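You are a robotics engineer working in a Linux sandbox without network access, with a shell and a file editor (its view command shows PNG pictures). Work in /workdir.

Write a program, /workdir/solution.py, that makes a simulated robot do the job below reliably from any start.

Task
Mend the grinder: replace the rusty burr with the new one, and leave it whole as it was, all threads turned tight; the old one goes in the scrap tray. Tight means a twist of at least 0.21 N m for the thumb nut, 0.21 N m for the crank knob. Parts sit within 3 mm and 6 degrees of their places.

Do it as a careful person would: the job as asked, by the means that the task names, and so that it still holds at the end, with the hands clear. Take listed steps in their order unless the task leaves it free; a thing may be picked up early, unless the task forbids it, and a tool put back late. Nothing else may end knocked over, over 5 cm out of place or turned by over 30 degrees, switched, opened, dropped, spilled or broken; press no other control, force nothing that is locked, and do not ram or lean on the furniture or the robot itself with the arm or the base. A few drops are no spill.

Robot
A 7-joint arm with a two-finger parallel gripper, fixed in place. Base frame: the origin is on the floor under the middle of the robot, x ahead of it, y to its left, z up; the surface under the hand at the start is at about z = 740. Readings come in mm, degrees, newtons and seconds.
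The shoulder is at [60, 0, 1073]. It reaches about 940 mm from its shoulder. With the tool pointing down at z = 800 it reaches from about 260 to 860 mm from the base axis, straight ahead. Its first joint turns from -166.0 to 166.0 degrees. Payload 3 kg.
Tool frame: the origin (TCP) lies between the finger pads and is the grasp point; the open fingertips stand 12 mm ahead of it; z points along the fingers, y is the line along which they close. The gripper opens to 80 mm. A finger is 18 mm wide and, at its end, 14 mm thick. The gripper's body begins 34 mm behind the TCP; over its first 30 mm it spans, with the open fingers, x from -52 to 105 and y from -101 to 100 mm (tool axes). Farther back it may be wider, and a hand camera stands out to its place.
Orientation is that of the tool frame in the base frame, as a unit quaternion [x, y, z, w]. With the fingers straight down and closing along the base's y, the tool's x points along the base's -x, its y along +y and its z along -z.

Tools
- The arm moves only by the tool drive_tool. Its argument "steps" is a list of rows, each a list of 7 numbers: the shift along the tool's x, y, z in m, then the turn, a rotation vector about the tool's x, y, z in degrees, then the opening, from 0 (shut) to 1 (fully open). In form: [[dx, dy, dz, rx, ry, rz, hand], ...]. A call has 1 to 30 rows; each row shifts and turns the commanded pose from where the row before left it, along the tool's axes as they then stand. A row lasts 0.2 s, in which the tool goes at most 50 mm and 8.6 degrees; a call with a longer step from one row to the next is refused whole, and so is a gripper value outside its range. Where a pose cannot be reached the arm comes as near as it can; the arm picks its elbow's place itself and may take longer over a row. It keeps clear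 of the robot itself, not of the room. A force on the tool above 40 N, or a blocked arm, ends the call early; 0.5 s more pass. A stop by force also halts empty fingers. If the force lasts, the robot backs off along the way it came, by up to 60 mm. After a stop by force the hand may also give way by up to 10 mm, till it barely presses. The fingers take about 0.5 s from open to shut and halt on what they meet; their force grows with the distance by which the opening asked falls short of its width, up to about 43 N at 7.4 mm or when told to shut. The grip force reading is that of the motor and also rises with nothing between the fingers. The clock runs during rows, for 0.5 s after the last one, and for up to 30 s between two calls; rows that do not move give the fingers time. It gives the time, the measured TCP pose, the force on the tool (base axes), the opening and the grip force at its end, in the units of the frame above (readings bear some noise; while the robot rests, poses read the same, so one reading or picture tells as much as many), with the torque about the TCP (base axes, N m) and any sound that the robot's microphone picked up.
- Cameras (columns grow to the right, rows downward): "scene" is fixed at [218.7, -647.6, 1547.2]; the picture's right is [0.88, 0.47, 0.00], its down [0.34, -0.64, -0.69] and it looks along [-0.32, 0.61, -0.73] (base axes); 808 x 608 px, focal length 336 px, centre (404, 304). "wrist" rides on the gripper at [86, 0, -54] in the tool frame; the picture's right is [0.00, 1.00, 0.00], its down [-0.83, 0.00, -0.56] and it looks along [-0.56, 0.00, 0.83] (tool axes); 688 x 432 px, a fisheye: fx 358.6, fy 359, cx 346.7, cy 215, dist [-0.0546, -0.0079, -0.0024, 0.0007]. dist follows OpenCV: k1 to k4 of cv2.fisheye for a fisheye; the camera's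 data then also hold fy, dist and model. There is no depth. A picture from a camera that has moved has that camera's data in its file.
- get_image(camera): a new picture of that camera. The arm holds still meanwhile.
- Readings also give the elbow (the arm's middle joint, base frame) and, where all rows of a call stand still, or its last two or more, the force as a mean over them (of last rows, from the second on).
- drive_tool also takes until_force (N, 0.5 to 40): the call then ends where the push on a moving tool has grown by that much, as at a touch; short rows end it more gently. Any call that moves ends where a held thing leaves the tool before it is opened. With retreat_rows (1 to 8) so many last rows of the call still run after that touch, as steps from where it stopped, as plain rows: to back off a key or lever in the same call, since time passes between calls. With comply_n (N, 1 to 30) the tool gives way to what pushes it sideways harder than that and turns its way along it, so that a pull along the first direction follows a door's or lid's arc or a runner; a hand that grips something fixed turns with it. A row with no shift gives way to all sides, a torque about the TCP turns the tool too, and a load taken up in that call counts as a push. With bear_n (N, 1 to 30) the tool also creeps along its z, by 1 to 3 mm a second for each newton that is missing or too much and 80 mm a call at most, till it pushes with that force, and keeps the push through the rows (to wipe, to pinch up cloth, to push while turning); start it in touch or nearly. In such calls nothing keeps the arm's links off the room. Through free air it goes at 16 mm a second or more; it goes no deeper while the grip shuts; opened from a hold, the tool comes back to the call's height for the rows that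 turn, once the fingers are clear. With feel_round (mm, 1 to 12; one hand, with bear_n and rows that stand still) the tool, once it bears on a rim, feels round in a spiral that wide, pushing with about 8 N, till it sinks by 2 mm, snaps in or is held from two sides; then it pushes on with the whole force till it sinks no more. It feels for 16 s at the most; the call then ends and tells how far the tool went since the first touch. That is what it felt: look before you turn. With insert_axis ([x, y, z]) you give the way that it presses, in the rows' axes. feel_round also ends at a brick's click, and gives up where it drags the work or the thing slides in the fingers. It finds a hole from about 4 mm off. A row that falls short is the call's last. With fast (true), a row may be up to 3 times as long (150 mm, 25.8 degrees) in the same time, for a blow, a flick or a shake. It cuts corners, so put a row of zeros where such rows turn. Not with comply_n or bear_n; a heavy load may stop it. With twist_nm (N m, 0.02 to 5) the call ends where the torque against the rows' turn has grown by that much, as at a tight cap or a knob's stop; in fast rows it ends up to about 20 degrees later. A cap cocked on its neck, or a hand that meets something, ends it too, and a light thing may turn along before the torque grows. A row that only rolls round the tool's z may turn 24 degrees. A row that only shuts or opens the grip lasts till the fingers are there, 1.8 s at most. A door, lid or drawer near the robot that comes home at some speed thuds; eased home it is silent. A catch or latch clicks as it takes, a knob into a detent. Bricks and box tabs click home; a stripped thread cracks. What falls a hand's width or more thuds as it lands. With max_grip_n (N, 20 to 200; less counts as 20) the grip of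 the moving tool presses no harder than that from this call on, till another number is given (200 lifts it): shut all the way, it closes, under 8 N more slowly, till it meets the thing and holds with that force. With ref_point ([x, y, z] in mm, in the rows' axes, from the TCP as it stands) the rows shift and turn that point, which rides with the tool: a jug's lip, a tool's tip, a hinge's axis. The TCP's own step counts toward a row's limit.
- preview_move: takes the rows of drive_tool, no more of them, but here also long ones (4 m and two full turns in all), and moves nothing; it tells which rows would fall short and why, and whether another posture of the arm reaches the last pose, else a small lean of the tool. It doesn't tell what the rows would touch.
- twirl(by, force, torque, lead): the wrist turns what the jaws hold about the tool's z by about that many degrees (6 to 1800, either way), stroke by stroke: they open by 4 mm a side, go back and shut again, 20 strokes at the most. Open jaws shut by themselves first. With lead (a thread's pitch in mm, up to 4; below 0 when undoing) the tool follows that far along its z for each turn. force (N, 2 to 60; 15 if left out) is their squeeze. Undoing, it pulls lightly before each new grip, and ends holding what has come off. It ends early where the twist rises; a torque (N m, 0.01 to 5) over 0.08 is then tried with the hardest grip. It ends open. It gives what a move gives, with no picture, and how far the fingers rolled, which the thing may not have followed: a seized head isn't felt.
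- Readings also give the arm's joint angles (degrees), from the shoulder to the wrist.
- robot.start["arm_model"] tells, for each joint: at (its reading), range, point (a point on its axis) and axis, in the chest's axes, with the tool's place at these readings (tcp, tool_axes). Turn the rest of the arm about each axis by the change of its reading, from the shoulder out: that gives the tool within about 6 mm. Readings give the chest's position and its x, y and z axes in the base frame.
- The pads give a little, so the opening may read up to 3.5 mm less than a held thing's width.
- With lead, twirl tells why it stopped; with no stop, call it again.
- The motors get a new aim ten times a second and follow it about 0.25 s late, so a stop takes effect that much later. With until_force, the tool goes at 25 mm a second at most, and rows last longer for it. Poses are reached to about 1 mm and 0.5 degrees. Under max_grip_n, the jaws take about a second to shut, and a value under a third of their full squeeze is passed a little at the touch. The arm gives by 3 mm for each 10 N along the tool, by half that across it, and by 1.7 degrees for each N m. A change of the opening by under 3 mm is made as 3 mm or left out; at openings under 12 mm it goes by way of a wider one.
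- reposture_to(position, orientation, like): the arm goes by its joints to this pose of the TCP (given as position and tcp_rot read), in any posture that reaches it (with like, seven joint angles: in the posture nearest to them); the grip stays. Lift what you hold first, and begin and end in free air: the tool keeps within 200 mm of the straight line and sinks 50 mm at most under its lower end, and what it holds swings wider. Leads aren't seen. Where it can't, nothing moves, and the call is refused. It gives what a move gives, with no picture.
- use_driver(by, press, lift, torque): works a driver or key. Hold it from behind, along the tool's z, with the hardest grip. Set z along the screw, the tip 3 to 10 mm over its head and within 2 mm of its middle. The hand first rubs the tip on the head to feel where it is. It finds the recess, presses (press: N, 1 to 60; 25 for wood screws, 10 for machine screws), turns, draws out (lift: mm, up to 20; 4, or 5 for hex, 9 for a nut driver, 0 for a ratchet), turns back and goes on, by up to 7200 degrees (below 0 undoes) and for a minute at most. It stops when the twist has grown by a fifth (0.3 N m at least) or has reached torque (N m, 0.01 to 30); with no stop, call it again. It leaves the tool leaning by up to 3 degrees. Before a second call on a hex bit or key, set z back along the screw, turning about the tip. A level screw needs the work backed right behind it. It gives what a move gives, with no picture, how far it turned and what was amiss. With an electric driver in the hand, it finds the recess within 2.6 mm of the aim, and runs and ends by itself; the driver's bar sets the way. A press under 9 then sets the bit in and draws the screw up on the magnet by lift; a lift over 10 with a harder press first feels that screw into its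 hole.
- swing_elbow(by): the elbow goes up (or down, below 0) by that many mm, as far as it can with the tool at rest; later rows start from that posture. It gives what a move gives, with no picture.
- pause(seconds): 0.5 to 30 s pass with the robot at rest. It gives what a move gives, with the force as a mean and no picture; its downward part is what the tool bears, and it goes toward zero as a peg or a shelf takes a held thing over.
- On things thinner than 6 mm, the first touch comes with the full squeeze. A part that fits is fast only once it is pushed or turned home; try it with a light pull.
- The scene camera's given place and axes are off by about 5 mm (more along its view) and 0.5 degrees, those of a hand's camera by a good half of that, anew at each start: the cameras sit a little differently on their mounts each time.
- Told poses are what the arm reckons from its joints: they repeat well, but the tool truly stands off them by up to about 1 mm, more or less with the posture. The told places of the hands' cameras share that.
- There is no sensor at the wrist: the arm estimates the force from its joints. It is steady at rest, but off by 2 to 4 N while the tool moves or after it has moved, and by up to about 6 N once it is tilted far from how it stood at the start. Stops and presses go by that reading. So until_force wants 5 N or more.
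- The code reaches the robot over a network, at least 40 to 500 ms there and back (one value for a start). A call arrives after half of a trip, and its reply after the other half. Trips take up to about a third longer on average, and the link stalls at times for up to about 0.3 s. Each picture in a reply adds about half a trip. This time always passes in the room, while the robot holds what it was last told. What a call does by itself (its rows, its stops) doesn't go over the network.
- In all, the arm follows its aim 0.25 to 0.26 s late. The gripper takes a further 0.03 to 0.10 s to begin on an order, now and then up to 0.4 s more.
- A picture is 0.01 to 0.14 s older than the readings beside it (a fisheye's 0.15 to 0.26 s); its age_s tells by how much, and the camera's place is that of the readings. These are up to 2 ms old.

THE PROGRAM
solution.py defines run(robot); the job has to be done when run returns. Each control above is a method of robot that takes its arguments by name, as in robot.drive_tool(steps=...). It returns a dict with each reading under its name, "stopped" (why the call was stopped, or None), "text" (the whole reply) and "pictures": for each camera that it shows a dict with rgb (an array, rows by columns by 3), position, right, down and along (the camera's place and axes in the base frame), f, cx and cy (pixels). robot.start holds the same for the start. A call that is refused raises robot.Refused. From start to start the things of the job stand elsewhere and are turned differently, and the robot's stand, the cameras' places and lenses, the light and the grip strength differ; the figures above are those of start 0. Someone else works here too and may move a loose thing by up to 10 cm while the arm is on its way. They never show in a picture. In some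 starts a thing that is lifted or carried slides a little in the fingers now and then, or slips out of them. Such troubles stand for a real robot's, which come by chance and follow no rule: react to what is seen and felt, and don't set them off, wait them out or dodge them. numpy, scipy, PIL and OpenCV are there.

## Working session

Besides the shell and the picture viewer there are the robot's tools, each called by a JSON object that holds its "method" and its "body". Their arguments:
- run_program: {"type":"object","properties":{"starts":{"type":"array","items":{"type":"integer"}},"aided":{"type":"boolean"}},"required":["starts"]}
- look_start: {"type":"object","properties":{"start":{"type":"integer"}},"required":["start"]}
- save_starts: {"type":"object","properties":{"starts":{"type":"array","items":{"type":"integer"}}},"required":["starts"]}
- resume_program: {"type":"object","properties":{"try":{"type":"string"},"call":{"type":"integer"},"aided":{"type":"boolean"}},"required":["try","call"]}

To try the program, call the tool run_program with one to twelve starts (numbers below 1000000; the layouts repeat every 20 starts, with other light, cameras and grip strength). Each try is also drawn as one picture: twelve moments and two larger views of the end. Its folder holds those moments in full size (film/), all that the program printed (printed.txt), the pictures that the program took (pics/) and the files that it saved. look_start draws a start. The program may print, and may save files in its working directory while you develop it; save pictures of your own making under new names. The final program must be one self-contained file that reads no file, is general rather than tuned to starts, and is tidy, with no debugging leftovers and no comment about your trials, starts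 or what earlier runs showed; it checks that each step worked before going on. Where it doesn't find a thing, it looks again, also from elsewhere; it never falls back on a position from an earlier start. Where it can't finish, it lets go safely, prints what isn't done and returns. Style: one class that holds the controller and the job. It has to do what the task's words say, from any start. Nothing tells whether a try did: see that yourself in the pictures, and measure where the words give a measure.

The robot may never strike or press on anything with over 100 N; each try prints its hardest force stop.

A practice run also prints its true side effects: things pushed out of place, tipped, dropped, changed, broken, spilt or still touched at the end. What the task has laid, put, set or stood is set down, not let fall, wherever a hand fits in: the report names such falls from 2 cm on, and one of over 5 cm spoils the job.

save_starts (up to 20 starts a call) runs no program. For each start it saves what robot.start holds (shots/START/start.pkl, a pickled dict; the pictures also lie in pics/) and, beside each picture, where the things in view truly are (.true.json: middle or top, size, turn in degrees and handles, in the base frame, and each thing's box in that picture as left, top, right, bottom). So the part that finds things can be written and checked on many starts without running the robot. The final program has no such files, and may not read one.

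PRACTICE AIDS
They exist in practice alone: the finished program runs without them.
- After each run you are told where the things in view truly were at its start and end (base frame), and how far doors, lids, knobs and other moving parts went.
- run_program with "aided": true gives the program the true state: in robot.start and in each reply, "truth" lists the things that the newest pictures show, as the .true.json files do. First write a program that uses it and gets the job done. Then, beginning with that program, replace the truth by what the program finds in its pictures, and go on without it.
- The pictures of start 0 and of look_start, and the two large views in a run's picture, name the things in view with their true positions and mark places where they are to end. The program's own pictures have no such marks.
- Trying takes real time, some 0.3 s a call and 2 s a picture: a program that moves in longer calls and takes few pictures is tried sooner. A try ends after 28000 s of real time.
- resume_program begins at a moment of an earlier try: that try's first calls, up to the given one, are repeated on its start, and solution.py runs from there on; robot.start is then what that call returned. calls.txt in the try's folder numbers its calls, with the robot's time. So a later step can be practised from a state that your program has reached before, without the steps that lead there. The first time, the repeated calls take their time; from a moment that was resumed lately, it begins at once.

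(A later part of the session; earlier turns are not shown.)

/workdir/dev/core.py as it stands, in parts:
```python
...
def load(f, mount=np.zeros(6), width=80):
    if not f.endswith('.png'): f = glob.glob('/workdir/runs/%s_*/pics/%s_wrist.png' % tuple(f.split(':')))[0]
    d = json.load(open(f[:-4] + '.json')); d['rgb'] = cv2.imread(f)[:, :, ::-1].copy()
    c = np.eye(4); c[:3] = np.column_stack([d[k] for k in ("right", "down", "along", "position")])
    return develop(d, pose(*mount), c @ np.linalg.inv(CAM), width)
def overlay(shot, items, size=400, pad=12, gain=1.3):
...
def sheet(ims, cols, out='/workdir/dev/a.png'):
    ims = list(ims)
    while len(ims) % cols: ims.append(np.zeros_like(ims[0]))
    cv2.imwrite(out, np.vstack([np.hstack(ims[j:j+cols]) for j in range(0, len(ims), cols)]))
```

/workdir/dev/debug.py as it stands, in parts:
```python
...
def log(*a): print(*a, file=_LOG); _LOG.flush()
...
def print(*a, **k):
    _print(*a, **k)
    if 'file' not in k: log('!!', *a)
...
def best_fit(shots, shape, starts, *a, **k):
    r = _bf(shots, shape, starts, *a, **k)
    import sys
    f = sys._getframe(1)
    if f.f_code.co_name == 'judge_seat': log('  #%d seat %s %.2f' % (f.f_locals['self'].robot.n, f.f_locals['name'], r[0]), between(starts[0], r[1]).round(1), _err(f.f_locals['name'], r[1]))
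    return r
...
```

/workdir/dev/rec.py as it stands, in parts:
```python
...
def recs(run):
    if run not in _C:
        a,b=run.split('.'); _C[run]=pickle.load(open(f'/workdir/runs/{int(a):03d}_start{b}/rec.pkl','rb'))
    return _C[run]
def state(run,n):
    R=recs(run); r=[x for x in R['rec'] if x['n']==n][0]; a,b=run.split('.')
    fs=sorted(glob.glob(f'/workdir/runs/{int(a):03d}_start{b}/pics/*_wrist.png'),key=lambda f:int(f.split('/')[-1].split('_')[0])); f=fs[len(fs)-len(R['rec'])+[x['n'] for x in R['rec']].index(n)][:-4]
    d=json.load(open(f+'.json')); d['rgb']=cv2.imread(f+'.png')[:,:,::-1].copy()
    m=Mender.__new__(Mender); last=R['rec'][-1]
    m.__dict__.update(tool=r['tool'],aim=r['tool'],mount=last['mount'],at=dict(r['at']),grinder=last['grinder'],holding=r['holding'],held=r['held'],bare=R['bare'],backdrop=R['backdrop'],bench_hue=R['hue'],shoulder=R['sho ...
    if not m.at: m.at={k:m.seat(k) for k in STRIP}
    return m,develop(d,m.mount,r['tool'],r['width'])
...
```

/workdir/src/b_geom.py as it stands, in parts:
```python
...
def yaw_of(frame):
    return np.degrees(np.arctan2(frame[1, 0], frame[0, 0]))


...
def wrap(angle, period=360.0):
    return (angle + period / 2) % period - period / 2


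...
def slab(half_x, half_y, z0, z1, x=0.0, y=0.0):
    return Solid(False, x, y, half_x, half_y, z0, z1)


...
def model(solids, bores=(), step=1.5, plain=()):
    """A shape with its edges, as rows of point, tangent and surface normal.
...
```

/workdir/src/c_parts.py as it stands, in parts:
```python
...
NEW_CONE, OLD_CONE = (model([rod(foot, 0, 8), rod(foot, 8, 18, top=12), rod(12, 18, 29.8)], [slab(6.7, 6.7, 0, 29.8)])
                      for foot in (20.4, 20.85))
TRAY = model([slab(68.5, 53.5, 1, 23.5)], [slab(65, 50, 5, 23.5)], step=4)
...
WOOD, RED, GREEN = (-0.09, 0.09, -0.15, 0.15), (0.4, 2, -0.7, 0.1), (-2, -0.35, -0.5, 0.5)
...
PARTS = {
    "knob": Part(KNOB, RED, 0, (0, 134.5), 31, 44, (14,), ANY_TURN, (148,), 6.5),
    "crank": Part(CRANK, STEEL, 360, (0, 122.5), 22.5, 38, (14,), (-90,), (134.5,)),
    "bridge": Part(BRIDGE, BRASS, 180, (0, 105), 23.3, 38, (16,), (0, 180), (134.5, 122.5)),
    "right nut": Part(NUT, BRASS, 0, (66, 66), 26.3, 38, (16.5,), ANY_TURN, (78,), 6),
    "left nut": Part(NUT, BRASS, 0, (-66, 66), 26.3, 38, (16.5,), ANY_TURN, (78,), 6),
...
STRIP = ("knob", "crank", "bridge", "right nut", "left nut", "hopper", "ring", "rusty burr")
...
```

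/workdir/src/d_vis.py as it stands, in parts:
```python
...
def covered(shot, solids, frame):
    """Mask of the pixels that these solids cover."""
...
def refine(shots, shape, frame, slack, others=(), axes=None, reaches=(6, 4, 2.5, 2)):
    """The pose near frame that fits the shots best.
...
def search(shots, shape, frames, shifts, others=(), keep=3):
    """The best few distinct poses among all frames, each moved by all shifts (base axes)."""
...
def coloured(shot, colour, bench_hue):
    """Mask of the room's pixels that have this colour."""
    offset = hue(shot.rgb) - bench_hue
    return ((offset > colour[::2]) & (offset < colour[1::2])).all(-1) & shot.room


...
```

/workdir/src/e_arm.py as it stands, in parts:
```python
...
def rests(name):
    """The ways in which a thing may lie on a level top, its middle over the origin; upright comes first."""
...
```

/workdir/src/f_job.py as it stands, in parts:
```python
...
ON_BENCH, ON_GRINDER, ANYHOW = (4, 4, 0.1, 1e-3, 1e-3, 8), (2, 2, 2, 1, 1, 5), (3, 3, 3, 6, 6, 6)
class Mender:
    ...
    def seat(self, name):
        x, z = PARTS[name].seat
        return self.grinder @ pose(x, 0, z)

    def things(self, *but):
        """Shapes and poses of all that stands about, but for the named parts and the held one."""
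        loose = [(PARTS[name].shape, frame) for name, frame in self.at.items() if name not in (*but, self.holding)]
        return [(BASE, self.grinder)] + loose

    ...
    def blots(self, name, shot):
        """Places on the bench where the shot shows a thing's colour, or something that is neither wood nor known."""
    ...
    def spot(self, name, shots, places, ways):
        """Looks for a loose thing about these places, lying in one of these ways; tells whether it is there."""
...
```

{"method": "run_program", "body": {"starts": [21,22,23,24,26,29,31,33,34,35,36,39]}}

```text
start 21: the program ran to its end; ended at 1986 s after 714 calls; force stops 0; side effects: none; picture: runs/029_start21/film.png
truly, at the start (base frame, mm): new burr middle [329.0, -315.0, 755.0], turned 147.0 degrees; ring burr middle [373.0, -444.0, 787.0], turned -135.0 degrees; grinder hopper middle [373.0, -444.0, 822.0], turned -135.0 degrees; bearing bridge middle [373.0, -444.0, 854.0], turned -135.0 degrees; grinder crank middle [401.0, -472.0, 890.0], turned -135.0 degrees; thumb nut middle [420.0, -397.0, 814.0], turned -135.0 degrees; thumb nut middle [327.0, -491.0, 814.0], turned -135.0 degrees; crank knob middle [373.0, -444.0, 884.0], turned -135.0 degrees; rusty burr middle [373.0, -444.0, 793.0], turned -135.0 degrees; scrap tray top [491.0, -238.0, 744.0], turned 112.0 degrees
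truly, at the end (base frame, mm): new burr middle [374.0, -444.0, 793.0], turned 135.0 degrees; ring burr middle [374.0, -445.0, 787.0], turned -135.0 degrees; grinder hopper middle [373.0, -445.0, 823.0], turned -135.0 degrees; bearing bridge middle [374.0, -444.0, 854.0], turned -136.0 degrees; grinder crank middle [401.0, -473.0, 890.0], turned -136.0 degrees; thumb nut middle [420.0, -397.0, 814.0], turned 122.0 degrees; thumb nut middle [327.0, -491.0, 814.0], turned 23.0 degrees; crank knob middle [373.0, -444.0, 884.0], turned -40.0 degrees; rusty burr middle [219.0, -544.0, 755.0], turned -73.0 degrees; scrap tray top [491.0, -238.0, 744.0], turned 112.0 degrees
Trouble: the tray is not where it was.
Trouble: the tray is not to be seen.
Trouble: the tray is not where it was.
Trouble: the tray is not where it was.
Trouble: the tray is not where it was.
Trouble: the tray is not where it was.
Not done: scrap the rusty burr, look over.

start 22: the program ran to its end; ended at 2870 s after 1005 calls; force stops 0; side effects: none; picture: runs/029_start22/film.png
truly, at the start (base frame, mm): new burr middle [521.0, 293.0, 755.0], turned -129.0 degrees; ring burr middle [515.0, 444.0, 787.0], turned -45.0 degrees; grinder hopper middle [515.0, 444.0, 822.0], turned -45.0 degrees; bearing bridge middle [515.0, 444.0, 854.0], turned -45.0 degrees; grinder crank middle [543.0, 472.0, 890.0], turned -45.0 degrees; thumb nut middle [468.0, 491.0, 814.0], turned -45.0 degrees; thumb nut middle [561.0, 397.0, 814.0], turned -45.0 degrees; crank knob middle [515.0, 444.0, 884.0], turned -45.0 degrees; scrap tray top [349.0, 577.0, 744.0], turned -152.0 degrees; scrap tray middle [349.0, 577.0, 752.0], turned -62.0 degrees
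truly, at the end (base frame, mm): new burr middle [514.0, 444.0, 793.0], turned -135.0 degrees; ring burr middle [514.0, 444.0, 787.0], turned -44.0 degrees; grinder hopper middle [515.0, 444.0, 823.0], turned -45.0 degrees; bearing bridge middle [515.0, 445.0, 854.0], turned -45.0 degrees; grinder crank middle [544.0, 471.0, 890.0], turned -47.0 degrees; thumb nut middle [468.0, 491.0, 814.0], turned 92.0 degrees; thumb nut middle [561.0, 397.0, 814.0], turned 110.0 degrees; crank knob middle [515.0, 444.0, 884.0], turned -178.0 degrees; rusty burr middle [331.0, 260.0, 755.0], turned 15.0 degrees; scrap tray top [349.0, 577.0, 744.0], turned -152.0 degrees; leaflet middle [723.0, 571.0, 873.0], turned -51.0 degrees; scrap tray middle [349.0, 577.0, 752.0], turned -62.0 degrees
Trouble: the tray is not to be seen.
Trouble: the tray is not to be seen.
Trouble: the tray is not to be seen.
Trouble: the tray is not to be seen.
Trouble: the tray is not to be seen.
Trouble: the tray is not to be seen.
Not done: scrap the rusty burr, look over.

start 23: the program ran to its end; ended at 2832 s after 1058 calls; force stops 0; side effects: none; picture: runs/029_start23/film.png
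truly, at the start (base frame, mm): new burr middle [673.0, 205.0, 755.0], turned 9.0 degrees; ring burr middle [585.0, 373.0, 787.0], turned -45.0 degrees; grinder hopper middle [585.0, 373.0, 822.0], turned -45.0 degrees; bearing bridge middle [586.0, 373.0, 854.0], turned -45.0 degrees; grinder crank middle [613.0, 401.0, 890.0], turned -45.0 degrees; thumb nut middle [539.0, 420.0, 814.0], turned -45.0 degrees; thumb nut middle [632.0, 327.0, 814.0], turned -45.0 degrees; crank knob middle [585.0, 373.0, 884.0], turned -45.0 degrees; scrap tray top [645.0, 526.0, 744.0], turned -60.0 degrees
truly, at the end (base frame, mm): new burr middle [586.0, 373.0, 793.0], turned -45.0 degrees; ring burr middle [586.0, 373.0, 787.0], turned -45.0 degrees; grinder hopper middle [586.0, 374.0, 823.0], turned -46.0 degrees; bearing bridge middle [586.0, 374.0, 854.0], turned 135.0 degrees; grinder crank middle [614.0, 401.0, 890.0], turned -46.0 degrees; thumb nut middle [539.0, 420.0, 814.0], turned -97.0 degrees; thumb nut middle [632.0, 327.0, 814.0], turned 125.0 degrees; crank knob middle [585.0, 373.0, 884.0], turned 167.0 degrees; rusty burr middle [488.0, 246.0, 755.0], turned -30.0 degrees; scrap tray top [645.0, 526.0, 744.0], turned -60.0 degrees; scrap tray middle [645.0, 526.0, 752.0], turned 30.0 degrees
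Trouble: the left nut slipped out of the fingers.
Trouble: the bridge slipped out of the fingers.
Trouble: the tray is not to be seen.
Trouble: the tray is not to be seen.
Trouble: the tray is not where it was.
Trouble: the tray is not to be seen.
Trouble: the tray is not where it was.
Trouble: the tray is not to be seen.
Not done: scrap the rusty burr, look over.

start 24: the program ran to its end; ended at 2984 s after 1001 calls; force stops 0; side effects: none; picture: runs/029_start24/film.png
truly, at the start (base frame, mm): new burr middle [761.0, 347.0, 755.0], turned 138.0 degrees; ring burr middle [585.0, 303.0, 787.0], turned -45.0 degrees; grinder hopper middle [585.0, 303.0, 822.0], turned -45.0 degrees; bearing bridge middle [586.0, 303.0, 854.0], turned -45.0 degrees; grinder crank middle [613.0, 331.0, 890.0], turned -45.0 degrees; thumb nut middle [539.0, 349.0, 814.0], turned -45.0 degrees; thumb nut middle [632.0, 256.0, 814.0], turned -45.0 degrees; crank knob middle [585.0, 303.0, 884.0], turned -45.0 degrees; rusty burr middle [585.0, 303.0, 793.0], turned -45.0 degrees; scrap tray top [434.0, 441.0, 744.0], turned -171.0 degrees; scrap tray middle [434.0, 441.0, 752.0], turned -81.0 degrees
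truly, at the end (base frame, mm): new burr middle [586.0, 303.0, 793.0], turned 45.0 degrees; ring burr middle [585.0, 302.0, 787.0], turned -46.0 degrees; grinder hopper middle [586.0, 303.0, 822.0], turned -45.0 degrees; bearing bridge middle [586.0, 303.0, 854.0], turned -46.0 degrees; grinder crank middle [614.0, 330.0, 890.0], turned -47.0 degrees; thumb nut middle [539.0, 349.0, 814.0], turned 76.0 degrees; thumb nut middle [632.0, 256.0, 814.0], turned 170.0 degrees; crank knob middle [585.0, 303.0, 884.0], turned 142.0 degrees; rusty burr middle [571.0, 515.0, 755.0], turned 30.0 degrees; scrap tray top [434.0, 441.0, 744.0], turned -171.0 degrees; scrap tray middle [434.0, 441.0, 752.0], turned -81.0 degrees
Trouble: the tray is not to be seen.
Trouble: the tray is not to be seen.
Trouble: the tray is not to be seen.
Trouble: the tray is not to be seen.
Trouble: the tray is not to be seen.
Trouble: the tray is not to be seen.
Not done: scrap the rusty burr, look over.

start 26: the program ran to its end; ended at 3021 s after 1035 calls; force stops 0; side effects: none; picture: runs/029_start26/film.png
truly, at the start (base frame, mm): new burr middle [715.0, 515.0, 755.0], turned -6.0 degrees; ring burr middle [585.0, 444.0, 787.0], turned -45.0 degrees; grinder hopper middle [585.0, 444.0, 822.0], turned -45.0 degrees; bearing bridge middle [585.0, 444.0, 854.0], turned -45.0 degrees; grinder crank middle [613.0, 472.0, 890.0], turned -45.0 degrees; thumb nut middle [539.0, 491.0, 814.0], turned -45.0 degrees; thumb nut middle [632.0, 398.0, 814.0], turned -45.0 degrees; crank knob middle [585.0, 444.0, 884.0], turned -45.0 degrees; rusty burr middle [585.0, 444.0, 793.0], turned -45.0 degrees; scrap tray top [332.0, 605.0, 744.0], turned -144.0 degrees
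truly, at the end (base frame, mm): new burr middle [586.0, 444.0, 793.0], turned -134.0 degrees; ring burr middle [585.0, 444.0, 787.0], turned -45.0 degrees; grinder hopper middle [586.0, 444.0, 822.0], turned -45.0 degrees; bearing bridge middle [585.0, 445.0, 854.0], turned -45.0 degrees; grinder crank middle [614.0, 471.0, 890.0], turned -47.0 degrees; thumb nut middle [539.0, 491.0, 814.0], turned -137.0 degrees; thumb nut middle [632.0, 398.0, 814.0], turned 138.0 degrees; crank knob middle [585.0, 444.0, 884.0], turned 169.0 degrees; rusty burr middle [769.0, 374.0, 755.0], turned -42.0 degrees; scrap tray top [332.0, 605.0, 744.0], turned -144.0 degrees
Trouble: the tray is not to be seen.
Trouble: the tray is not to be seen.
Trouble: the tray is not to be seen.
Trouble: the tray is not to be seen.
Trouble: the tray is not to be seen.
Trouble: the tray is not to be seen.
Not done: scrap the rusty burr, look over.

start 29: the program ran to its end; ended at 3061 s after 1080 calls; force stops 0; side effects: none; picture: runs/029_start29/film.png
truly, at the start (base frame, mm): new burr middle [341.0, 651.0, 755.0], turned 160.0 degrees; ring burr middle [200.0, 578.0, 787.0], turned 0.0 degrees; grinder hopper middle [200.0, 578.0, 822.0], turned 0.0 degrees; bearing bridge middle [200.0, 578.0, 854.0], turned 0.0 degrees; grinder crank middle [200.0, 617.0, 890.0], turned 0.0 degrees; thumb nut middle [134.0, 578.0, 814.0], turned 0.0 degrees; thumb nut middle [266.0, 578.0, 814.0], turned 0.0 degrees; crank knob middle [200.0, 578.0, 884.0], turned 0.0 degrees; rusty burr middle [200.0, 578.0, 793.0], turned 0.0 degrees; scrap tray top [21.0, 649.0, 744.0], turned -115.0 degrees
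truly, at the end (base frame, mm): new burr middle [200.0, 578.0, 793.0], turned 89.0 degrees; ring burr middle [200.0, 578.0, 787.0], turned -1.0 degrees; grinder hopper middle [201.0, 578.0, 823.0], turned 0.0 degrees; bearing bridge middle [200.0, 578.0, 854.0], turned -2.0 degrees; grinder crank middle [202.0, 617.0, 890.0], turned -2.0 degrees; thumb nut middle [134.0, 578.0, 814.0], turned 96.0 degrees; thumb nut middle [266.0, 578.0, 813.0], turned 141.0 degrees; crank knob middle [200.0, 578.0, 884.0], turned -134.0 degrees; rusty burr middle [460.0, 398.0, 755.0], turned -17.0 degrees; scrap tray top [21.0, 649.0, 744.0], turned -115.0 degrees; scrap tray middle [21.0, 649.0, 752.0], turned -25.0 degrees
Trouble: the crank is not where it was.
Trouble: the tray is not to be seen.
Trouble: the tray is not to be seen.
Trouble: the tray is not to be seen.
Trouble: the tray is not to be seen.
Trouble: the tray is not to be seen.
Trouble: the tray is not to be seen.
Not done: scrap the rusty burr, look over.

start 31: the program ran to its end; ended at 1572 s after 647 calls; force stops 0; side effects: none; picture: runs/029_start31/film.png
truly, at the start (base frame, mm): new burr middle [792.0, 258.0, 755.0], turned 52.0 degrees; ring burr middle [515.0, 373.0, 787.0], turned -45.0 degrees; grinder hopper middle [515.0, 373.0, 822.0], turned -45.0 degrees; bearing bridge middle [515.0, 373.0, 854.0], turned -45.0 degrees; grinder crank middle [543.0, 401.0, 890.0], turned -45.0 degrees; thumb nut middle [468.0, 420.0, 814.0], turned -45.0 degrees; thumb nut middle [561.0, 327.0, 814.0], turned -45.0 degrees; crank knob middle [515.0, 373.0, 884.0], turned -45.0 degrees; scrap tray top [325.0, 569.0, 744.0], turned -169.0 degrees; scrap tray middle [325.0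, 569.0, 752.0], turned -79.0 degrees; leaflet middle [669.0, 612.0, 873.0], turned -30.0 degrees
truly, at the end (base frame, mm): new burr middle [515.0, 374.0, 793.0], turned 45.0 degrees; ring burr middle [516.0, 374.0, 787.0], turned -44.0 degrees; grinder hopper middle [515.0, 373.0, 822.0], turned -45.0 degrees; bearing bridge middle [515.0, 374.0, 854.0], turned -45.0 degrees; grinder crank middle [544.0, 400.0, 890.0], turned -47.0 degrees; thumb nut middle [468.0, 420.0, 814.0], turned -85.0 degrees; thumb nut middle [561.0, 327.0, 814.0], turned 177.0 degrees; crank knob middle [515.0, 373.0, 884.0], turned 168.0 degrees; rusty burr middle [587.0, 189.0, 755.0], turned 106.0 degrees; scrap tray top [325.0, 569.0, 744.0], turned -169.0 degrees
Trouble: the tray is not where it was.
Trouble: the tray is not where it was.
Trouble: the tray is not where it was.
Trouble: the tray is not where it was.
Trouble: the tray is not where it was.
Trouble: the tray is not where it was.
Not done: scrap the rusty burr, look over.

start 33: the program ran to its end; ended at 2718 s after 999 calls; force stops 0; side effects: none; picture: runs/029_start33/film.png
truly, at the start (base frame, mm): new burr middle [231.0, 820.0, 755.0], turned 149.0 degrees; ring burr middle [200.0, 678.0, 787.0], turned 0.0 degrees; grinder hopper middle [200.0, 678.0, 822.0], turned 0.0 degrees; bearing bridge middle [200.0, 678.0, 854.0], turned 0.0 degrees; grinder crank middle [200.0, 717.0, 890.0], turned 0.0 degrees; thumb nut middle [134.0, 678.0, 814.0], turned 0.0 degrees; thumb nut middle [266.0, 678.0, 814.0], turned 0.0 degrees; crank knob middle [200.0, 678.0, 884.0], turned 0.0 degrees; rusty burr middle [200.0, 678.0, 793.0], turned 0.0 degrees; scrap tray top [-3.0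, 724.0, 744.0], turned -51.0 degrees
truly, at the end (base frame, mm): new burr middle [200.0, 678.0, 793.0], turned 90.0 degrees; ring burr middle [201.0, 678.0, 787.0], turned -3.0 degrees; grinder hopper middle [200.0, 679.0, 823.0], turned 0.0 degrees; bearing bridge middle [200.0, 679.0, 854.0], turned 178.0 degrees; grinder crank middle [202.0, 717.0, 890.0], turned -2.0 degrees; thumb nut middle [134.0, 678.0, 814.0], turned -100.0 degrees; thumb nut middle [266.0, 678.0, 813.0], turned 133.0 degrees; crank knob middle [200.0, 678.0, 884.0], turned -139.0 degrees; rusty burr middle [460.0, 558.0, 755.0], turned -9.0 degrees; scrap tray top [-3.0, 724.0, 744.0], turned -51.0 degrees; scrap tray middle [-3.0, 724.0, 752.0], turned 39.0 degrees
Trouble: the bridge is not where it was.
Trouble: the tray is not to be seen.
Trouble: the tray is not to be seen.
Trouble: the tray is not to be seen.
Trouble: the tray is not to be seen.
Trouble: the tray is not to be seen.
Trouble: the tray is not to be seen.
Not done: scrap the rusty burr, look over.

start 34: the program ran to its end; ended at 2306 s after 861 calls; force stops 0; side effects: none; picture: runs/029_start34/film.png
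truly, at the start (base frame, mm): new burr middle [511.0, 553.0, 755.0], turned -108.0 degrees; ring burr middle [550.0, 409.0, 787.0], turned -45.0 degrees; grinder hopper middle [550.0, 409.0, 822.0], turned -45.0 degrees; bearing bridge middle [550.0, 409.0, 854.0], turned -45.0 degrees; grinder crank middle [578.0, 437.0, 890.0], turned -45.0 degrees; thumb nut middle [503.0, 455.0, 814.0], turned -45.0 degrees; thumb nut middle [597.0, 362.0, 814.0], turned -45.0 degrees; crank knob middle [550.0, 409.0, 884.0], turned -45.0 degrees; scrap tray top [269.0, 518.0, 744.0], turned -168.0 degrees; scrap tray middle [269.0, 518.0, 752.0], turned -78.0 degrees
truly, at the end (base frame, mm): new burr middle [550.0, 409.0, 793.0], turned 135.0 degrees; ring burr middle [549.0, 409.0, 787.0], turned -46.0 degrees; grinder hopper middle [549.0, 409.0, 823.0], turned -45.0 degrees; bearing bridge middle [550.0, 409.0, 854.0], turned -47.0 degrees; grinder crank middle [579.0, 436.0, 890.0], turned -47.0 degrees; thumb nut middle [503.0, 455.0, 814.0], turned 163.0 degrees; thumb nut middle [597.0, 362.0, 814.0], turned 170.0 degrees; crank knob middle [550.0, 409.0, 884.0], turned 173.0 degrees; rusty burr middle [451.0, 282.0, 755.0], turned 22.0 degrees; scrap tray top [269.0, 518.0, 744.0], turned -168.0 degrees; scrap tray middle [269.0, 518.0, 752.0], turned -78.0 degrees
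Trouble: the tray is not to be seen.
Trouble: the tray is not where it was.
Trouble: the tray is not where it was.
Trouble: the tray is not where it was.
Trouble: the tray is not to be seen.
Trouble: the tray is not to be seen.
Not done: scrap the rusty burr, look over.

start 35: the program ran to its end; ended at 2856 s after 1000 calls; force stops 0; side effects: none; picture: runs/029_start35/film.png
truly, at the start (base frame, mm): new burr middle [486.0, 157.0, 755.0], turned 170.0 degrees; ring burr middle [515.0, 373.0, 787.0], turned -45.0 degrees; grinder hopper middle [515.0, 373.0, 822.0], turned -45.0 degrees; bearing bridge middle [515.0, 373.0, 854.0], turned -45.0 degrees; grinder crank middle [543.0, 401.0, 890.0], turned -45.0 degrees; thumb nut middle [468.0, 420.0, 814.0], turned -45.0 degrees; thumb nut middle [561.0, 327.0, 814.0], turned -45.0 degrees; crank knob middle [515.0, 373.0, 884.0], turned -45.0 degrees; scrap tray top [270.0, 544.0, 744.0], turned -156.0 degrees; scrap tray middle [270.0, 544.0, 752.0], turned -66.0 degrees
truly, at the end (base frame, mm): new burr middle [515.0, 374.0, 793.0], turned 45.0 degrees; ring burr middle [515.0, 374.0, 787.0], turned -45.0 degrees; grinder hopper middle [514.0, 373.0, 822.0], turned -45.0 degrees; bearing bridge middle [515.0, 374.0, 854.0], turned -45.0 degrees; grinder crank middle [543.0, 401.0, 890.0], turned -46.0 degrees; thumb nut middle [468.0, 420.0, 814.0], turned -172.0 degrees; thumb nut middle [561.0, 327.0, 814.0], turned 37.0 degrees; crank knob middle [515.0, 373.0, 884.0], turned -47.0 degrees; rusty burr middle [473.0, 642.0, 755.0], turned 8.0 degrees; scrap tray top [270.0, 544.0, 744.0], turned -156.0 degrees; leaflet middle [813.0, 480.0, 873.0], turned -39.0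 degrees
Trouble: the tray is not to be seen.
Trouble: the tray is not to be seen.
Trouble: the tray is not to be seen.
Trouble: the tray is not to be seen.
Trouble: the tray is not to be seen.
Trouble: the tray is not to be seen.
Not done: scrap the rusty burr, look over.

start 36: the program ran to its end; ended at 743 s after 253 calls; force stops 0; side effects: none; picture: runs/029_start36/film.png
truly, at the start (base frame, mm): new burr middle [719.0, 387.0, 755.0], turned -63.0 degrees; ring burr middle [515.0, 515.0, 787.0], turned -45.0 degrees; grinder hopper middle [515.0, 515.0, 822.0], turned -45.0 degrees; bearing bridge middle [515.0, 515.0, 854.0], turned -45.0 degrees; grinder crank middle [543.0, 543.0, 890.0], turned -45.0 degrees; thumb nut middle [468.0, 562.0, 814.0], turned -45.0 degrees; thumb nut middle [561.0, 468.0, 814.0], turned -45.0 degrees; crank knob middle [515.0, 515.0, 884.0], turned -45.0 degrees; scrap tray top [388.0, 620.0, 744.0], turned 138.0 degrees; scrap tray middle [388.0, 620.0, 752.0], turned -132.0 degrees
truly, at the end (base frame, mm): new burr middle [719.0, 387.0, 755.0], turned -63.0 degrees; ring burr middle [515.0, 515.0, 787.0], turned -45.0 degrees; grinder hopper middle [190.0, 557.0, 762.0], turned 0.0 degrees; bearing bridge middle [303.0, 473.0, 749.0], turned -31.0 degrees; grinder crank middle [549.0, 338.0, 768.0], turned -58.0 degrees; thumb nut middle [402.0, 289.0, 747.0], turned -11.0 degrees; thumb nut middle [600.0, 232.0, 747.0], turned -40.0 degrees; crank knob middle [402.0, 401.0, 750.0], turned -44.0 degrees; rusty burr middle [515.0, 515.0, 793.0], turned -45.0 degrees; scrap tray top [388.0, 620.0, 744.0], turned 138.0 degrees; scrap tray middle [388.0, 620.0, 752.0], turned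 -132.0 degrees; leaflet middle [824.0, 665.0, 873.0], turned -39.0 degrees
Trouble: the hand was stopped on its way.
Trouble: the hand was stopped on its way.
Trouble: the hand was stopped on its way.
Trouble: the hand was stopped on its way.
Trouble: the hand was stopped on its way.
Trouble: the hand was stopped on its way.
Not done: take off the ring, take off the rusty burr, put on the new burr, put on the ring, put on the hopper, put on the left nut, put on the right nut, tighten the right nut, tighten the left nut, tighten the right nut, put on the bridge, put on the crank, put on the knob, tighten the knob, scrap the rusty burr, look over.

start 39: the program ran to its end; ended at 3331 s after 1156 calls; force stops 0; side effects: none; picture: runs/029_start39/film.png
truly, at the start (base frame, mm): new burr middle [635.0, -363.0, 755.0], turned 127.0 degrees; ring burr middle [578.0, -150.0, 787.0], turned -90.0 degrees; grinder hopper middle [578.0, -150.0, 822.0], turned -90.0 degrees; bearing bridge middle [578.0, -150.0, 854.0], turned -90.0 degrees; grinder crank middle [617.0, -150.0, 890.0], turned -90.0 degrees; thumb nut middle [578.0, -84.0, 814.0], turned -90.0 degrees; thumb nut middle [578.0, -216.0, 814.0], turned -90.0 degrees; crank knob middle [578.0, -150.0, 884.0], turned -90.0 degrees; rusty burr middle [578.0, -150.0, 793.0], turned -90.0 degrees; scrap tray top [596.0, 126.0, 744.0], turned -146.0 degrees; scrap tray middle [596.0, 126.0, 752.0], turned -56.0 degrees; leaflet middle [885.0, -104.0, 873.0], turned -79.0 degrees
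truly, at the end (base frame, mm): new burr middle [578.0, -150.0, 793.0], turned 90.0 degrees; ring burr middle [578.0, -150.0, 787.0], turned -95.0 degrees; grinder hopper middle [579.0, -150.0, 822.0], turned -90.0 degrees; bearing bridge middle [579.0, -150.0, 854.0], turned -90.0 degrees; grinder crank middle [617.0, -152.0, 890.0], turned -92.0 degrees; thumb nut middle [578.0, -84.0, 814.0], turned -52.0 degrees; thumb nut middle [578.0, -216.0, 814.0], turned -129.0 degrees; crank knob middle [578.0, -150.0, 884.0], turned -124.0 degrees; rusty burr middle [438.0, -411.0, 755.0], turned -62.0 degrees; scrap tray top [596.0, 126.0, 744.0], turned -146.0 degrees; leaflet middle [885.0, -104.0, 873.0], turned -79.0 degrees; scrap tray middle [596.0, 126.0, 752.0], turned -56.0 degrees
Trouble: the new burr slipped out of the fingers.
Trouble: the tray is not to be seen.
Trouble: the tray is not to be seen.
Trouble: the tray is not to be seen.
Trouble: the tray is not to be seen.
Trouble: the tray is not to be seen.
Trouble: the tray is not to be seen.
Not done: scrap the rusty burr, look over.
```

```bash
cd /workdir; grep -A14 'take_off ring' runs/029_start36/log.txt | cut -c1-260; sed -n '160,185p' runs/029_start36/joints.txt; for s in 21 22 24 31; do grep 'spot tray' runs/029_start$s/log.txt | head -6; done
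```

```text
== persist take_off ring #192 t=560 cpu=33
  #196 STOPPED stopped in row 3: the force on the tool changed by as much as was asked; the commanded pose now lies on the row's line, as far along as the tool got [-3.6, 0.5, 3.8] 71.6 [511.2, 510.5, 807.3]
!! Trouble: the hand was stopped on its way.
== recover ring #196 t=571 cpu=34
  on_grinder ring True [0.95 0.95] [ 0.  0. 33.] 
  #207 STOPPED stopped in row 1: the force on the tool changed by as much as was asked; the commanded pose now lies on the row's line, as far along as the tool got [-0.9, 1.6, 5.1] 71.6 [514.0, 512.0, 814.6]
!! Trouble: the hand was stopped on its way.
== recover ring #207 t=604 cpu=34
  on_grinder ring True [0.93 0.93] [ 0.  0. 33.] 
  #218 STOPPED stopped in row 1: the force on the tool changed by as much as was asked; the commanded pose now lies on the row's line, as far along as the tool got [-0.7, -0.3, 2.9] 71.6 [513.7, 511.8, 815.6]
!! Trouble: the hand was stopped on its way.
== recover ring #218 t=638 cpu=35
  on_grinder ring True [0.94 0.94] [ 0.  0. 33.] 
  #229 STOPPED stopped in row 1: the force on the tool changed by as much as was asked; the commanded pose now lies on the row's line, as far along as the tool got [-1.4, 1.5, 2.9] 71.6 [514.0, 511.9, 815.2]
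!! Trouble: the hand was stopped on its way.
195 drive_tool [ 49.  37.  -0. 106. 138.  23.  29.] [ 230.  193. 1274.] [513. 511. 831.] [-1.3, 0.7, 1.6] 71.6
196 drive_tool [ 50.  40.  -1. 106. 142.  24.  25.] [ 234.  202. 1261.] [511. 510. 807.] [-3.6, 0.5, 3.8] 71.6
197 drive_tool [ 50.  40.  -1. 106. 142.  24.  25.] [ 234.  202. 1261.] [511. 510. 807.] [-3.4, 0.1, 4.0] 71.6
198 drive_tool [ 51.  19.  -4. 109.   6.  52.  76.] [ 177.  138. 1345.] [472. 464. 965.] [-0.2, 0.2, 1.1] 71.6
199 drive_tool [45. 39.  5. 75. -2. 81.  4.] [ 242.  189. 1268.] [509. 508. 964.] [-0.1, 0.8, -0.4] 71.6
201 drive_tool [39. 33.  2. 90. 38. 66. 67.] [ 246.  153. 1294.] [516. 515. 965.] [1.1, 2.2, 1.2] 71.6
203 drive_tool [ 42.  22.   9. 112. 114.  15.  51.] [ 196.  140. 1335.] [512. 510. 965.] [-1.9, 0.6, 2.2] 71.6
204 drive_tool [ 46.  34.   4. 107. 135.  20.  31.] [ 228.  178. 1289.] [514. 511. 861.] [-0.9, 0.5, 3.5] 71.6
206 drive_tool [ 46.  38.   2. 106. 138.  22.  28.] [ 237.  189. 1273.] [515. 512. 830.] [-0.7, 0.1, 2.5] 71.6
207 drive_tool [ 47.  40.   1. 105. 141.  23.  24.] [ 238.  196. 1264.] [514. 512. 815.] [-0.9, 1.6, 5.1] 71.6
208 drive_tool [ 47.  40.   2. 105. 140.  23.  25.] [ 239.  195. 1264.] [513. 511. 815.] [-1.9, 2.1, 1.9] 71.6
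209 drive_tool [ 49.  19.  -2. 109.   5.  53.  75.] [ 181.  135. 1344.] [474. 462. 966.] [-3.2, 0.7, 0.4] 71.6
210 drive_tool [43. 39.  7. 75. -3. 81.  4.] [ 245.  186. 1268.] [510. 506. 965.] [-2.0, 0.4, -1.0] 71.6
212 drive_tool [35. 33.  6. 90. 36. 66. 68.] [ 252.  147. 1293.] [517. 513. 965.] [-0.3, 2.5, 1.3] 71.6
214 drive_tool [ 38.  22.  13. 112. 114.  14.  50.] [ 201.  135. 1335.] [514. 509. 965.] [-0.9, 1.1, 0.8] 71.6
215 drive_tool [ 44.  34.   5. 107. 134.  20.  31.] [ 230.  176. 1289.] [514. 510. 861.] [-1.3, 2.7, 0.7] 71.6
217 drive_tool [ 45.  38.   4. 106. 137.  22.  28.] [ 239.  186. 1273.] [514. 511. 830.] [-1.2, 0.8, 2.6] 71.6
218 drive_tool [ 46.  40.   3. 105. 140.  23.  25.] [ 242.  192. 1264.] [514. 512. 816.] [-0.7, -0.3, 2.9] 71.6
219 drive_tool [ 46.  40.   3. 105. 140.  23.  25.] [ 242.  192. 1265.] [514. 512. 816.] [-0.2, 1.6, 0.9] 71.6
220 drive_tool [ 49.  19.  -1. 109.   1.  52.  79.] [ 179.  135. 1346.] [472. 464. 966.] [-1.9, -0.4, 0.2] 71.6
221 drive_tool [42. 39.  8. 75. -4. 82.  5.] [ 246.  186. 1266.] [508. 507. 965.] [0.2, -0.3, 0.5] 71.6
223 drive_tool [35. 33.  7. 90. 35. 65. 68.] [ 252.  146. 1294.] [516. 515. 966.] [0.1, -0.1, 0.4] 71.6
225 drive_tool [ 37.  22.  14. 112. 115.  14.  49.] [ 203.  134. 1334.] [513. 509. 965.] [-1.1, 0.1, 2.5] 71.6
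226 drive_tool [ 42.  34.   7. 107. 136.  19.  28.] [ 235.  173. 1288.] [514. 511. 861.] [-1.2, 0.2, 2.1] 71.6
228 drive_tool [ 43.  38.   6. 106. 139.  21.  25.] [ 243.  183. 1272.] [514. 511. 830.] [-0.2, 1.8, 5.2] 71.6
229 drive_tool [ 44.  40.   5. 105. 141.  22.  23.] [ 246.  189. 1263.] [514. 512. 815.] [-1.4, 1.5, 2.9] 71.6
  spot tray True [0.72 0.71 0.71 0.71 0.71 0.71] 
  spot tray True [0.59 0.27] 
  spot tray False [0.5  0.26] 
  spot tray False [0.55 0.29] 
  spot tray False [0.37 0.31] 
  spot tray False [0.34 0.23] 
  spot tray True [0.65 0.65 0.64 0.64 0.63 0.63] 
  spot tray False [0.48 0.31] 
  spot tray False [0.41 0.27] 
  spot tray False [0.3  0.24] 
  spot tray False [0.34 0.27] 
  spot tray False [0.2  0.18] 
  spot tray True [0.68 0.68 0.67 0.67 0.67 0.67] 
  spot tray False [0.54 0.33] 
  spot tray False [0.41 0.27] 
  spot tray False [0.4  0.23] 
  spot tray False [0.31 0.27] 
  spot tray False [0.15 0.1 ] 
  spot tray True [0.67 0.67 0.67 0.67 0.66 0.66] 
  spot tray True [0.61 0.34] 
  spot tray False [0.48 0.27] 
  spot tray True [0.56 0.34] 
  spot tray False [0.48 0.26] 
  spot tray True [0.64 0.35] 
```

```bash
cd /workdir; cat dev/v.py; grep -n 'def overlay' -A22 dev/bundle.py; grep -n 'def sheet' -A12 dev/bundle.py; grep -n 'def tagged' -A25 dev/bundle.py
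```

```text
exec(open('dev/rec.py').read())
_TC = {'knob': (0,0,10), 'crank': (0,39.6,28), 'bridge': (0,0,8.75), 'right nut': (0,0,7.5), 'left nut': (0,0,7.5), 'hopper': (0,0,22.5), 'ring': (0,0,13), 'tray': (0,0,12.5)}
def show(items,cols=4,size=350,both=True):
    ims=[]
    for run,n,name in items:
        m,s=state(run,n); name=name or m.holding
        F=m.tool@m.held if m.holding==name else m.at[name]
        ims.append(overlay(s,[(PARTS[name].shape,F,m.things(name))],size,pad=30))
    sheet(ims,cols)
if len(sys.argv)>1:
    its=[a.split(':') for a in sys.argv[1:]]
    show([(a[0],int(a[1]),a[2].replace('_',' ') if len(a)>2 else None) for a in its], cols=min(4,len(its)))
3:def tagged(solids, bores=(), step=1.5, plain=()):
4-    body = Shape([*solids, *plain], bores, None)
5-    up = np.array([0.0, 0.0, 1.0]); around = np.radians(np.arange(7.5, 360, 15))[:, None, None]
6-    rows = []; names={}
7-    def gid(n): return names.setdefault(n,len(names))
8-    for s in [*solids, *bores]:
9-        for z in (s.z0, s.z1):
10-            points, normals = outline(s, z, step)
11-            filled = in_shape(body, points + 0.3 * (np.cos(around) * normals + np.sin(around) * up)).mean(0)
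12-            crease = (abs(filled - 0.5) > 0.05) & (abs(filled - 0.5) < 0.45)
13-            if s.is_round: g=np.full(len(points),gid('rim r%.1f z%.1f @%g,%g'%(s.a if z==s.z0 else s.b,z,abs(s.x),abs(s.y))))
14-            else: g=np.where(normals[:,0]!=0,gid('x %.1f z%.1f @%g,%g'%(s.a,z,abs(s.x),abs(s.y))),gid('y %.1f z%.1f @%g,%g'%(s.b,z,abs(s.x),abs(s.y))))
15-            rows.append(np.c_[points, np.cross(up, normals), 0 * normals, g, normals, np.tile(np.sign([s.x,s.y]),(len(g),1))][crease])
16-    for s in (s for s in solids if s.is_round):
17-        slope = (s.b - s.a) / (s.z1 - s.z0)
18-        for z in np.arange(s.z0 + step / 2, s.z1, step):
19-            points, normals = outline(s, z, (s.a + slope * (z - s.z0)) / 8)
20-            bare = ~in_shape(body, points + 0.3 * normals)
21-            g=np.full(len(points),gid('wall r%.1f-%.1f z%.1f-%.1f @%g,%g'%(s.a,s.b,s.z0,s.z1,abs(s.x),abs(s.y))))
22-            rows.append(np.c_[points, up + slope * normals, normals - slope * up, g, normals, np.tile(np.sign([s.x,s.y]),(len(g),1))][bare])
23-    return body._replace(edges=np.vstack(rows)), list(names)
24-def seen_full(shot, shape, frame):
25-    edges = shape.edges
26-    rays = apply(np.linalg.inv(frame), shot.camera[:3, 3]) - edges[:, :3]
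27-    edges = edges[abs((rays * edges[:, 6:9]).sum(1)) < 0.063 * np.linalg.norm(rays, axis=1)]
28-    edges = edges[pick_pixels(shot.room, project(shot, apply(frame, edges[:, :3])))]
```

```bash
cd /workdir; grep -n 'def overlay' -A16 dev/*.py | cut -c1-220 | head -24; grep -n 'def sheet' -A6 dev/*.py | cut -c1-200 | head -8; for s in 21 22 23 24 26 29 31 33 34 35 39; do grep 'persist scrap' runs/029_start$s/log.txt; done
cat > dev/g21.py <<'E'
exec(open('dev/rec.py').read())
import re
ims=[]
for st in (21,22,24,31):
    n0=int(re.search(r'persist scrap rusty burr #(\d+)',open(f'runs/029_start{st}/log.txt').read()).group(1))
    n=[r['n'] for r in recs(f'29.{st}')['rec'] if r['n']>n0][0]
    m,s=state(f'29.{st}',n); F=refine([s],TRAY,m.at['tray'],ON_BENCH)
    ims.append(overlay(s,[(TRAY,F,m.things('tray'))],450,pad=20))
sheet(ims,4)
E
python3 dev/g21.py
```

```text
dev/core.py:14:def overlay(shot, items, size=400, pad=12, gain=1.3):
dev/core.py-15-    px = [edge_pixels(shot, seen_edges(shot, sh, fr, ot), fr)[0] for sh, fr, ot in items]
dev/core.py-16-    px = np.vstack(px)
dev/core.py-17-    if not len(px): px=np.array([[0,0],[688,432.]])
dev/core.py-18-    lo, hi = px.min(0) - pad, px.max(0) + pad; c = (lo + hi) / 2; S = size / (hi - lo).max()
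dev/core.py-19-    M = np.array([[S, 0, size/2 - S*c[0]], [0, S, size/2 - S*c[1]]])
dev/core.py-20-    im = cv2.warpAffine(shot.rgb[:, :, ::-1], M, (size, size), flags=cv2.INTER_CUBIC)
dev/core.py-21-    im = np.ascontiguousarray((255 * (np.clip(im,0,255) / 255) ** (1 / gain)).astype('u1'))
dev/core.py-22-    for p in px @ M[:, :2].T + M[:, 2]: cv2.circle(im, (int(p[0]*16), int(p[1]*16)), 12, (255, 255, 0), -1, cv2.LINE_AA, 4)
dev/core.py-23-    return im
dev/core.py-24-def sheet(ims, cols, out='/workdir/dev/a.png'):
dev/core.py-25-    ims = list(ims)
dev/core.py-26-    while len(ims) % cols: ims.append(np.zeros_like(ims[0]))
dev/core.py-27-    cv2.imwrite(out, np.vstack([np.hstack(ims[j:j+cols]) for j in range(0, len(ims), cols)]))
dev/core.py:24:def sheet(ims, cols, out='/workdir/dev/a.png'):
dev/core.py-25-    ims = list(ims)
dev/core.py-26-    while len(ims) % cols: ims.append(np.zeros_like(ims[0]))
dev/core.py-27-    cv2.imwrite(out, np.vstack([np.hstack(ims[j:j+cols]) for j in range(0, len(ims), cols)]))
== persist scrap rusty burr #522 t=1425 cpu=49
== persist scrap rusty burr #525 t=1362 cpu=50
== persist scrap rusty burr #575 t=1416 cpu=71
== persist scrap rusty burr #518 t=1394 cpu=52
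== persist scrap rusty burr #524 t=1371 cpu=56
== persist scrap rusty burr #531 t=1349 cpu=66
== persist scrap rusty burr #519 t=1288 cpu=48
== persist scrap rusty burr #547 t=1350 cpu=57
== persist scrap rusty burr #531 t=1336 cpu=50
== persist scrap rusty burr #521 t=1347 cpu=52
== persist scrap rusty burr #537 t=1397 cpu=57
```

View /workdir/dev/a.png

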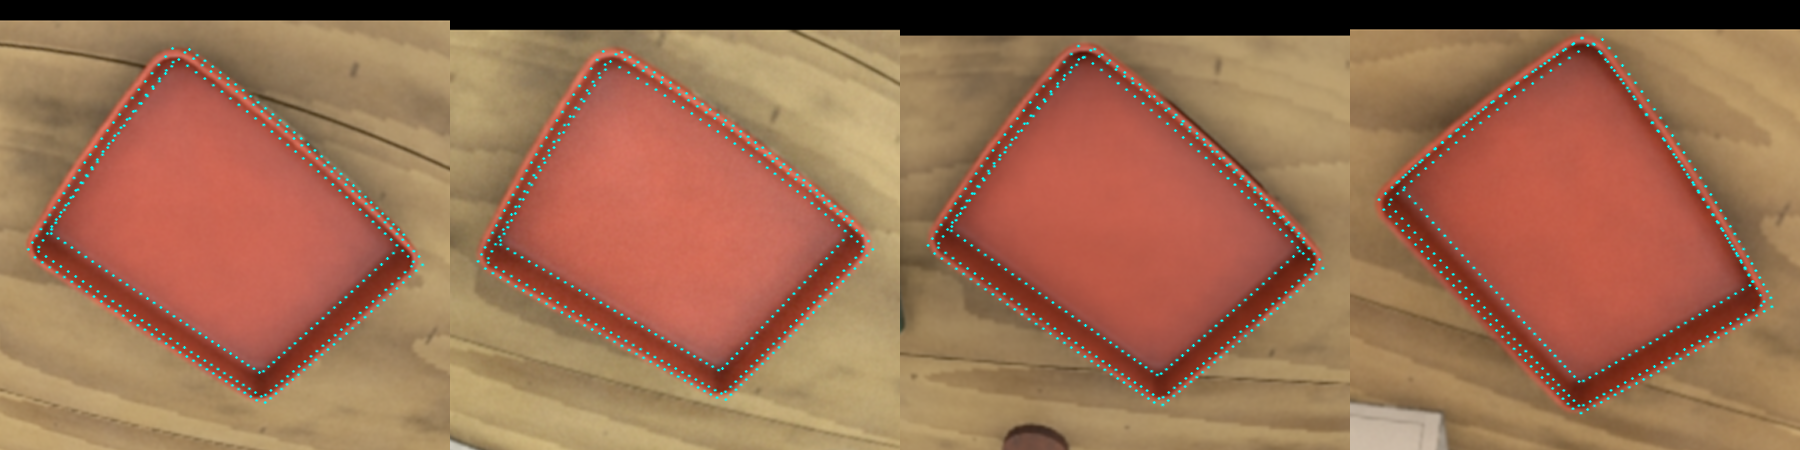

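```bash
cd /workdir; python3 - <<'E'
import json,glob,collections
c=collections.Counter()
for f in glob.glob('shots/*/**/*.true.json',recursive=True)+glob.glob('pics/*.true.json'):
    d=json.load(open(f)); d=d if isinstance(d,list) else d.get('things',d)
    for t in d:
        if isinstance(t,dict) and t.get('name')=='scrap tray': c[str(t.get('size'))]+=1
print(c)
E
cat > dev/g21.py <<'E'
exec(open('dev/rec.py').read())
import re
V=[]
for st in (21,22,23,24,26,29,31,33,34,35,39):
    n0=int(re.search(r'persist scrap rusty burr #(\d+)',open(f'runs/029_start{st}/log.txt').read()).group(1))
    R=recs(f'29.{st}')['rec']
    for n in [r['n'] for r in R if r['n']>n0][:5]:
        m,s=state(f'29.{st}',n); V.append((s,m.at['tray'],m.things('tray')))
def score(p,V):
    T=model([slab(p[0],p[1],p[2],p[3])],[slab(p[0]-p[4],p[1]-p[4],p[5],p[3])],step=4)
    return np.array([best_fit([s],T,[F],ON_BENCH)[0] for s,F,o in V])
if __name__!='':
  p=np.array([70,55,0,25,3,4.]); W=V[::2]; b=score(p,W).mean(); print(score([68.5,53.5,1,23.5,3.5,5],W).mean(),b)
  for step in (1,0.5):
    for _ in range(2):
      for i in range(6):
        for d in (step,-step):
            q=p.copy(); q[i]+=d; v=score(q,W).mean()
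            if v>b: b,p=v,q; break
      print(p,b,flush=True)
  print(np.sort(score(p,V)))
E
python3 dev/g21.py
```

```text
Counter({'[98.0, 128.0]': 40, '[140.0, 110.0, 25.0]': 24})
0.48746206230341776 0.6280270545269592
[70. 55.  1. 25.  3.  3.] 0.6329208113648644
[70. 55.  1. 24.  2.  2.] 0.6510905141103083
[70.  54.5  1.  24.   2.   2.5] 0.6580912991680428
[70.  54.5  1.  24.   2.   2.5] 0.6580912991680428
[0.   0.   0.54 0.54 0.56 0.56 0.57 0.57 0.59 0.59 0.59 0.61 0.61 0.62 0.63 0.63 0.63 0.64 0.64 0.64 0.65 0.65 0.65 0.66 0.66 0.66 0.67 0.68 0.68 0.68 0.68 0.69 0.69 0.69 0.69 0.69 0.7  0.7  0.72
 0.73 0.74 0.74 0.74 0.74 0.75 0.76 0.77 0.78 0.78 0.79 0.8  0.8  0.81 0.81 0.82]
```

```bash
cd /workdir; python3 - <<'E'
s=open('dev/g21.py').read()
s=s.replace("T=model([slab(p[0],p[1],p[2],p[3])],[slab(p[0]-p[4],p[1]-p[4],p[5],p[3])],step=4)","T=model([slab(p[0],p[1],p[2],p[3])],step=4)._replace(bores=[slab(67,52,4,26)])").replace('for i in range(6)','for i in range(4)')
open('dev/g21.py','w').write(s)
E
python3 dev/g21.py
```

```text
0.66728750446651 0.5861271372626761
[69. 54.  1. 24.  3.  4.] 0.6789395450786937
[68. 54.  1. 23.  3.  4.] 0.6969103019992164
[68. 54.  1. 23.  3.  4.] 0.6969103019992164
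[68. 54.  1. 23.  3.  4.] 0.6969103019992164
[0.   0.   0.47 0.49 0.59 0.6  0.61 0.62 0.62 0.62 0.62 0.64 0.64 0.65 0.65 0.66 0.66 0.67 0.68 0.68 0.69 0.69 0.69 0.69 0.69 0.7  0.7  0.7  0.71 0.71 0.72 0.72 0.72 0.72 0.72 0.73 0.73 0.74 0.75
 0.75 0.77 0.77 0.77 0.78 0.79 0.79 0.8  0.81 0.82 0.82 0.83 0.83 0.83 0.84 0.85]
```

```bash
cd /workdir; cat > dev/g22.py <<'E'
exec(open('dev/rec.py').read())
import re
_a=agreement; AG=[]
def agreement(sh,shape,F,*a): v=_a(sh,shape,F,*a); AG.append((v,F)); return v
MS=[model([slab(68,54,1,23)],step=4)._replace(bores=[slab(66,52,4,26)]),model([slab(70,54.5,1,24)],[slab(68,52.5,2.5,24)],step=4)]
for st in (21,22,23,24,26,29,31,33,34,35,39):
    n0=int(re.search(r'persist scrap rusty burr #(\d+)',open(f'runs/029_start{st}/log.txt').read()).group(1))
    R=recs(f'29.{st}')['rec']; out=[]
    for n in [r['n'] for r in R if r['n']>n0][:5]:
        m,s=state(f'29.{st}',n); b='rusty burr'
        o=covered(s,TRAY.solids,m.at['tray'])&s.room&~covered(s,OLD_CONE.solids,m.tool@m.held if m.holding else m.at[b])
        out.append('%.2f%s'%(coloured(s,RED,m.bench_hue)[o].mean(),'h' if m.holding else ''))
    T=m.at['tray']; n1=[r['n'] for r in R if not r['at']][-9:]
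    W=[state(f'29.{st}',n)[1] for n in (n1[0],n1[1],n1[-1])]; m.holding=None; m.mounted=set()
    for M in MS:
        m.at={k:m.seat(k) for k in STRIP}; PARTS['tray']=PARTS['tray']._replace(shape=M); AG.clear()
        m.spot('tray',W,[p for s in W for p in m.blots('tray',s)],rests('tray'))
        out.append('| true %.2f false %.2f'%tuple(max([0]+[v for v,F in AG if (np.linalg.norm((F-T)[:2,3])<8 and abs(wrap(yaw_of(F)-yaw_of(T),180))<8)==k]) for k in (True,False)))
    print(st,*out,flush=True)
E
python3 dev/g22.py 2>&1 | grep -v -i warn
```

```text
  out.append('%.2f%s'%(coloured(s,RED,m.bench_hue)[o].mean(),'h' if m.holding else ''))
  ret = ret.dtype.type(ret / rcount)
21 1.00 nan nan 0.99h 0.99h | true 0.82 false 0.53 | true 0.80 false 0.46
22 0.99 0.96 0.98 1.00 0.99 | true 0.79 false 0.52 | true 0.75 false 0.44
23 1.00 0.99 0.99 0.99 0.99 | true 0.77 false 0.56 | true 0.74 false 0.55
24 0.99 0.98 0.98 0.99 0.99 | true 0.82 false 0.52 | true 0.79 false 0.47
26 0.99 0.96 0.96 0.99 0.98 | true 0.76 false 0.36 | true 0.75 false 0.34
29 0.99 0.97 0.96 0.99 0.98 | true 0.76 false 0.52 | true 0.76 false 0.51
31 0.99 0.87 0.20 0.99h 1.00h | true 0.82 false 0.57 | true 0.78 false 0.48
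33 0.99 0.98 0.99 0.97 0.99 | true 0.81 false 0.50 | true 0.72 false 0.48
34 0.99 0.95 0.97 0.99 0.98 | true 0.84 false 0.55 | true 0.80 false 0.45
35 1.00 0.97 0.98 1.00 0.99 | true 0.82 false 0.00 | true 0.79 false 0.45
39 1.00 0.98 0.99 0.98 1.00 | true 0.75 false 0.44 | true 0.74 false 0.44
```

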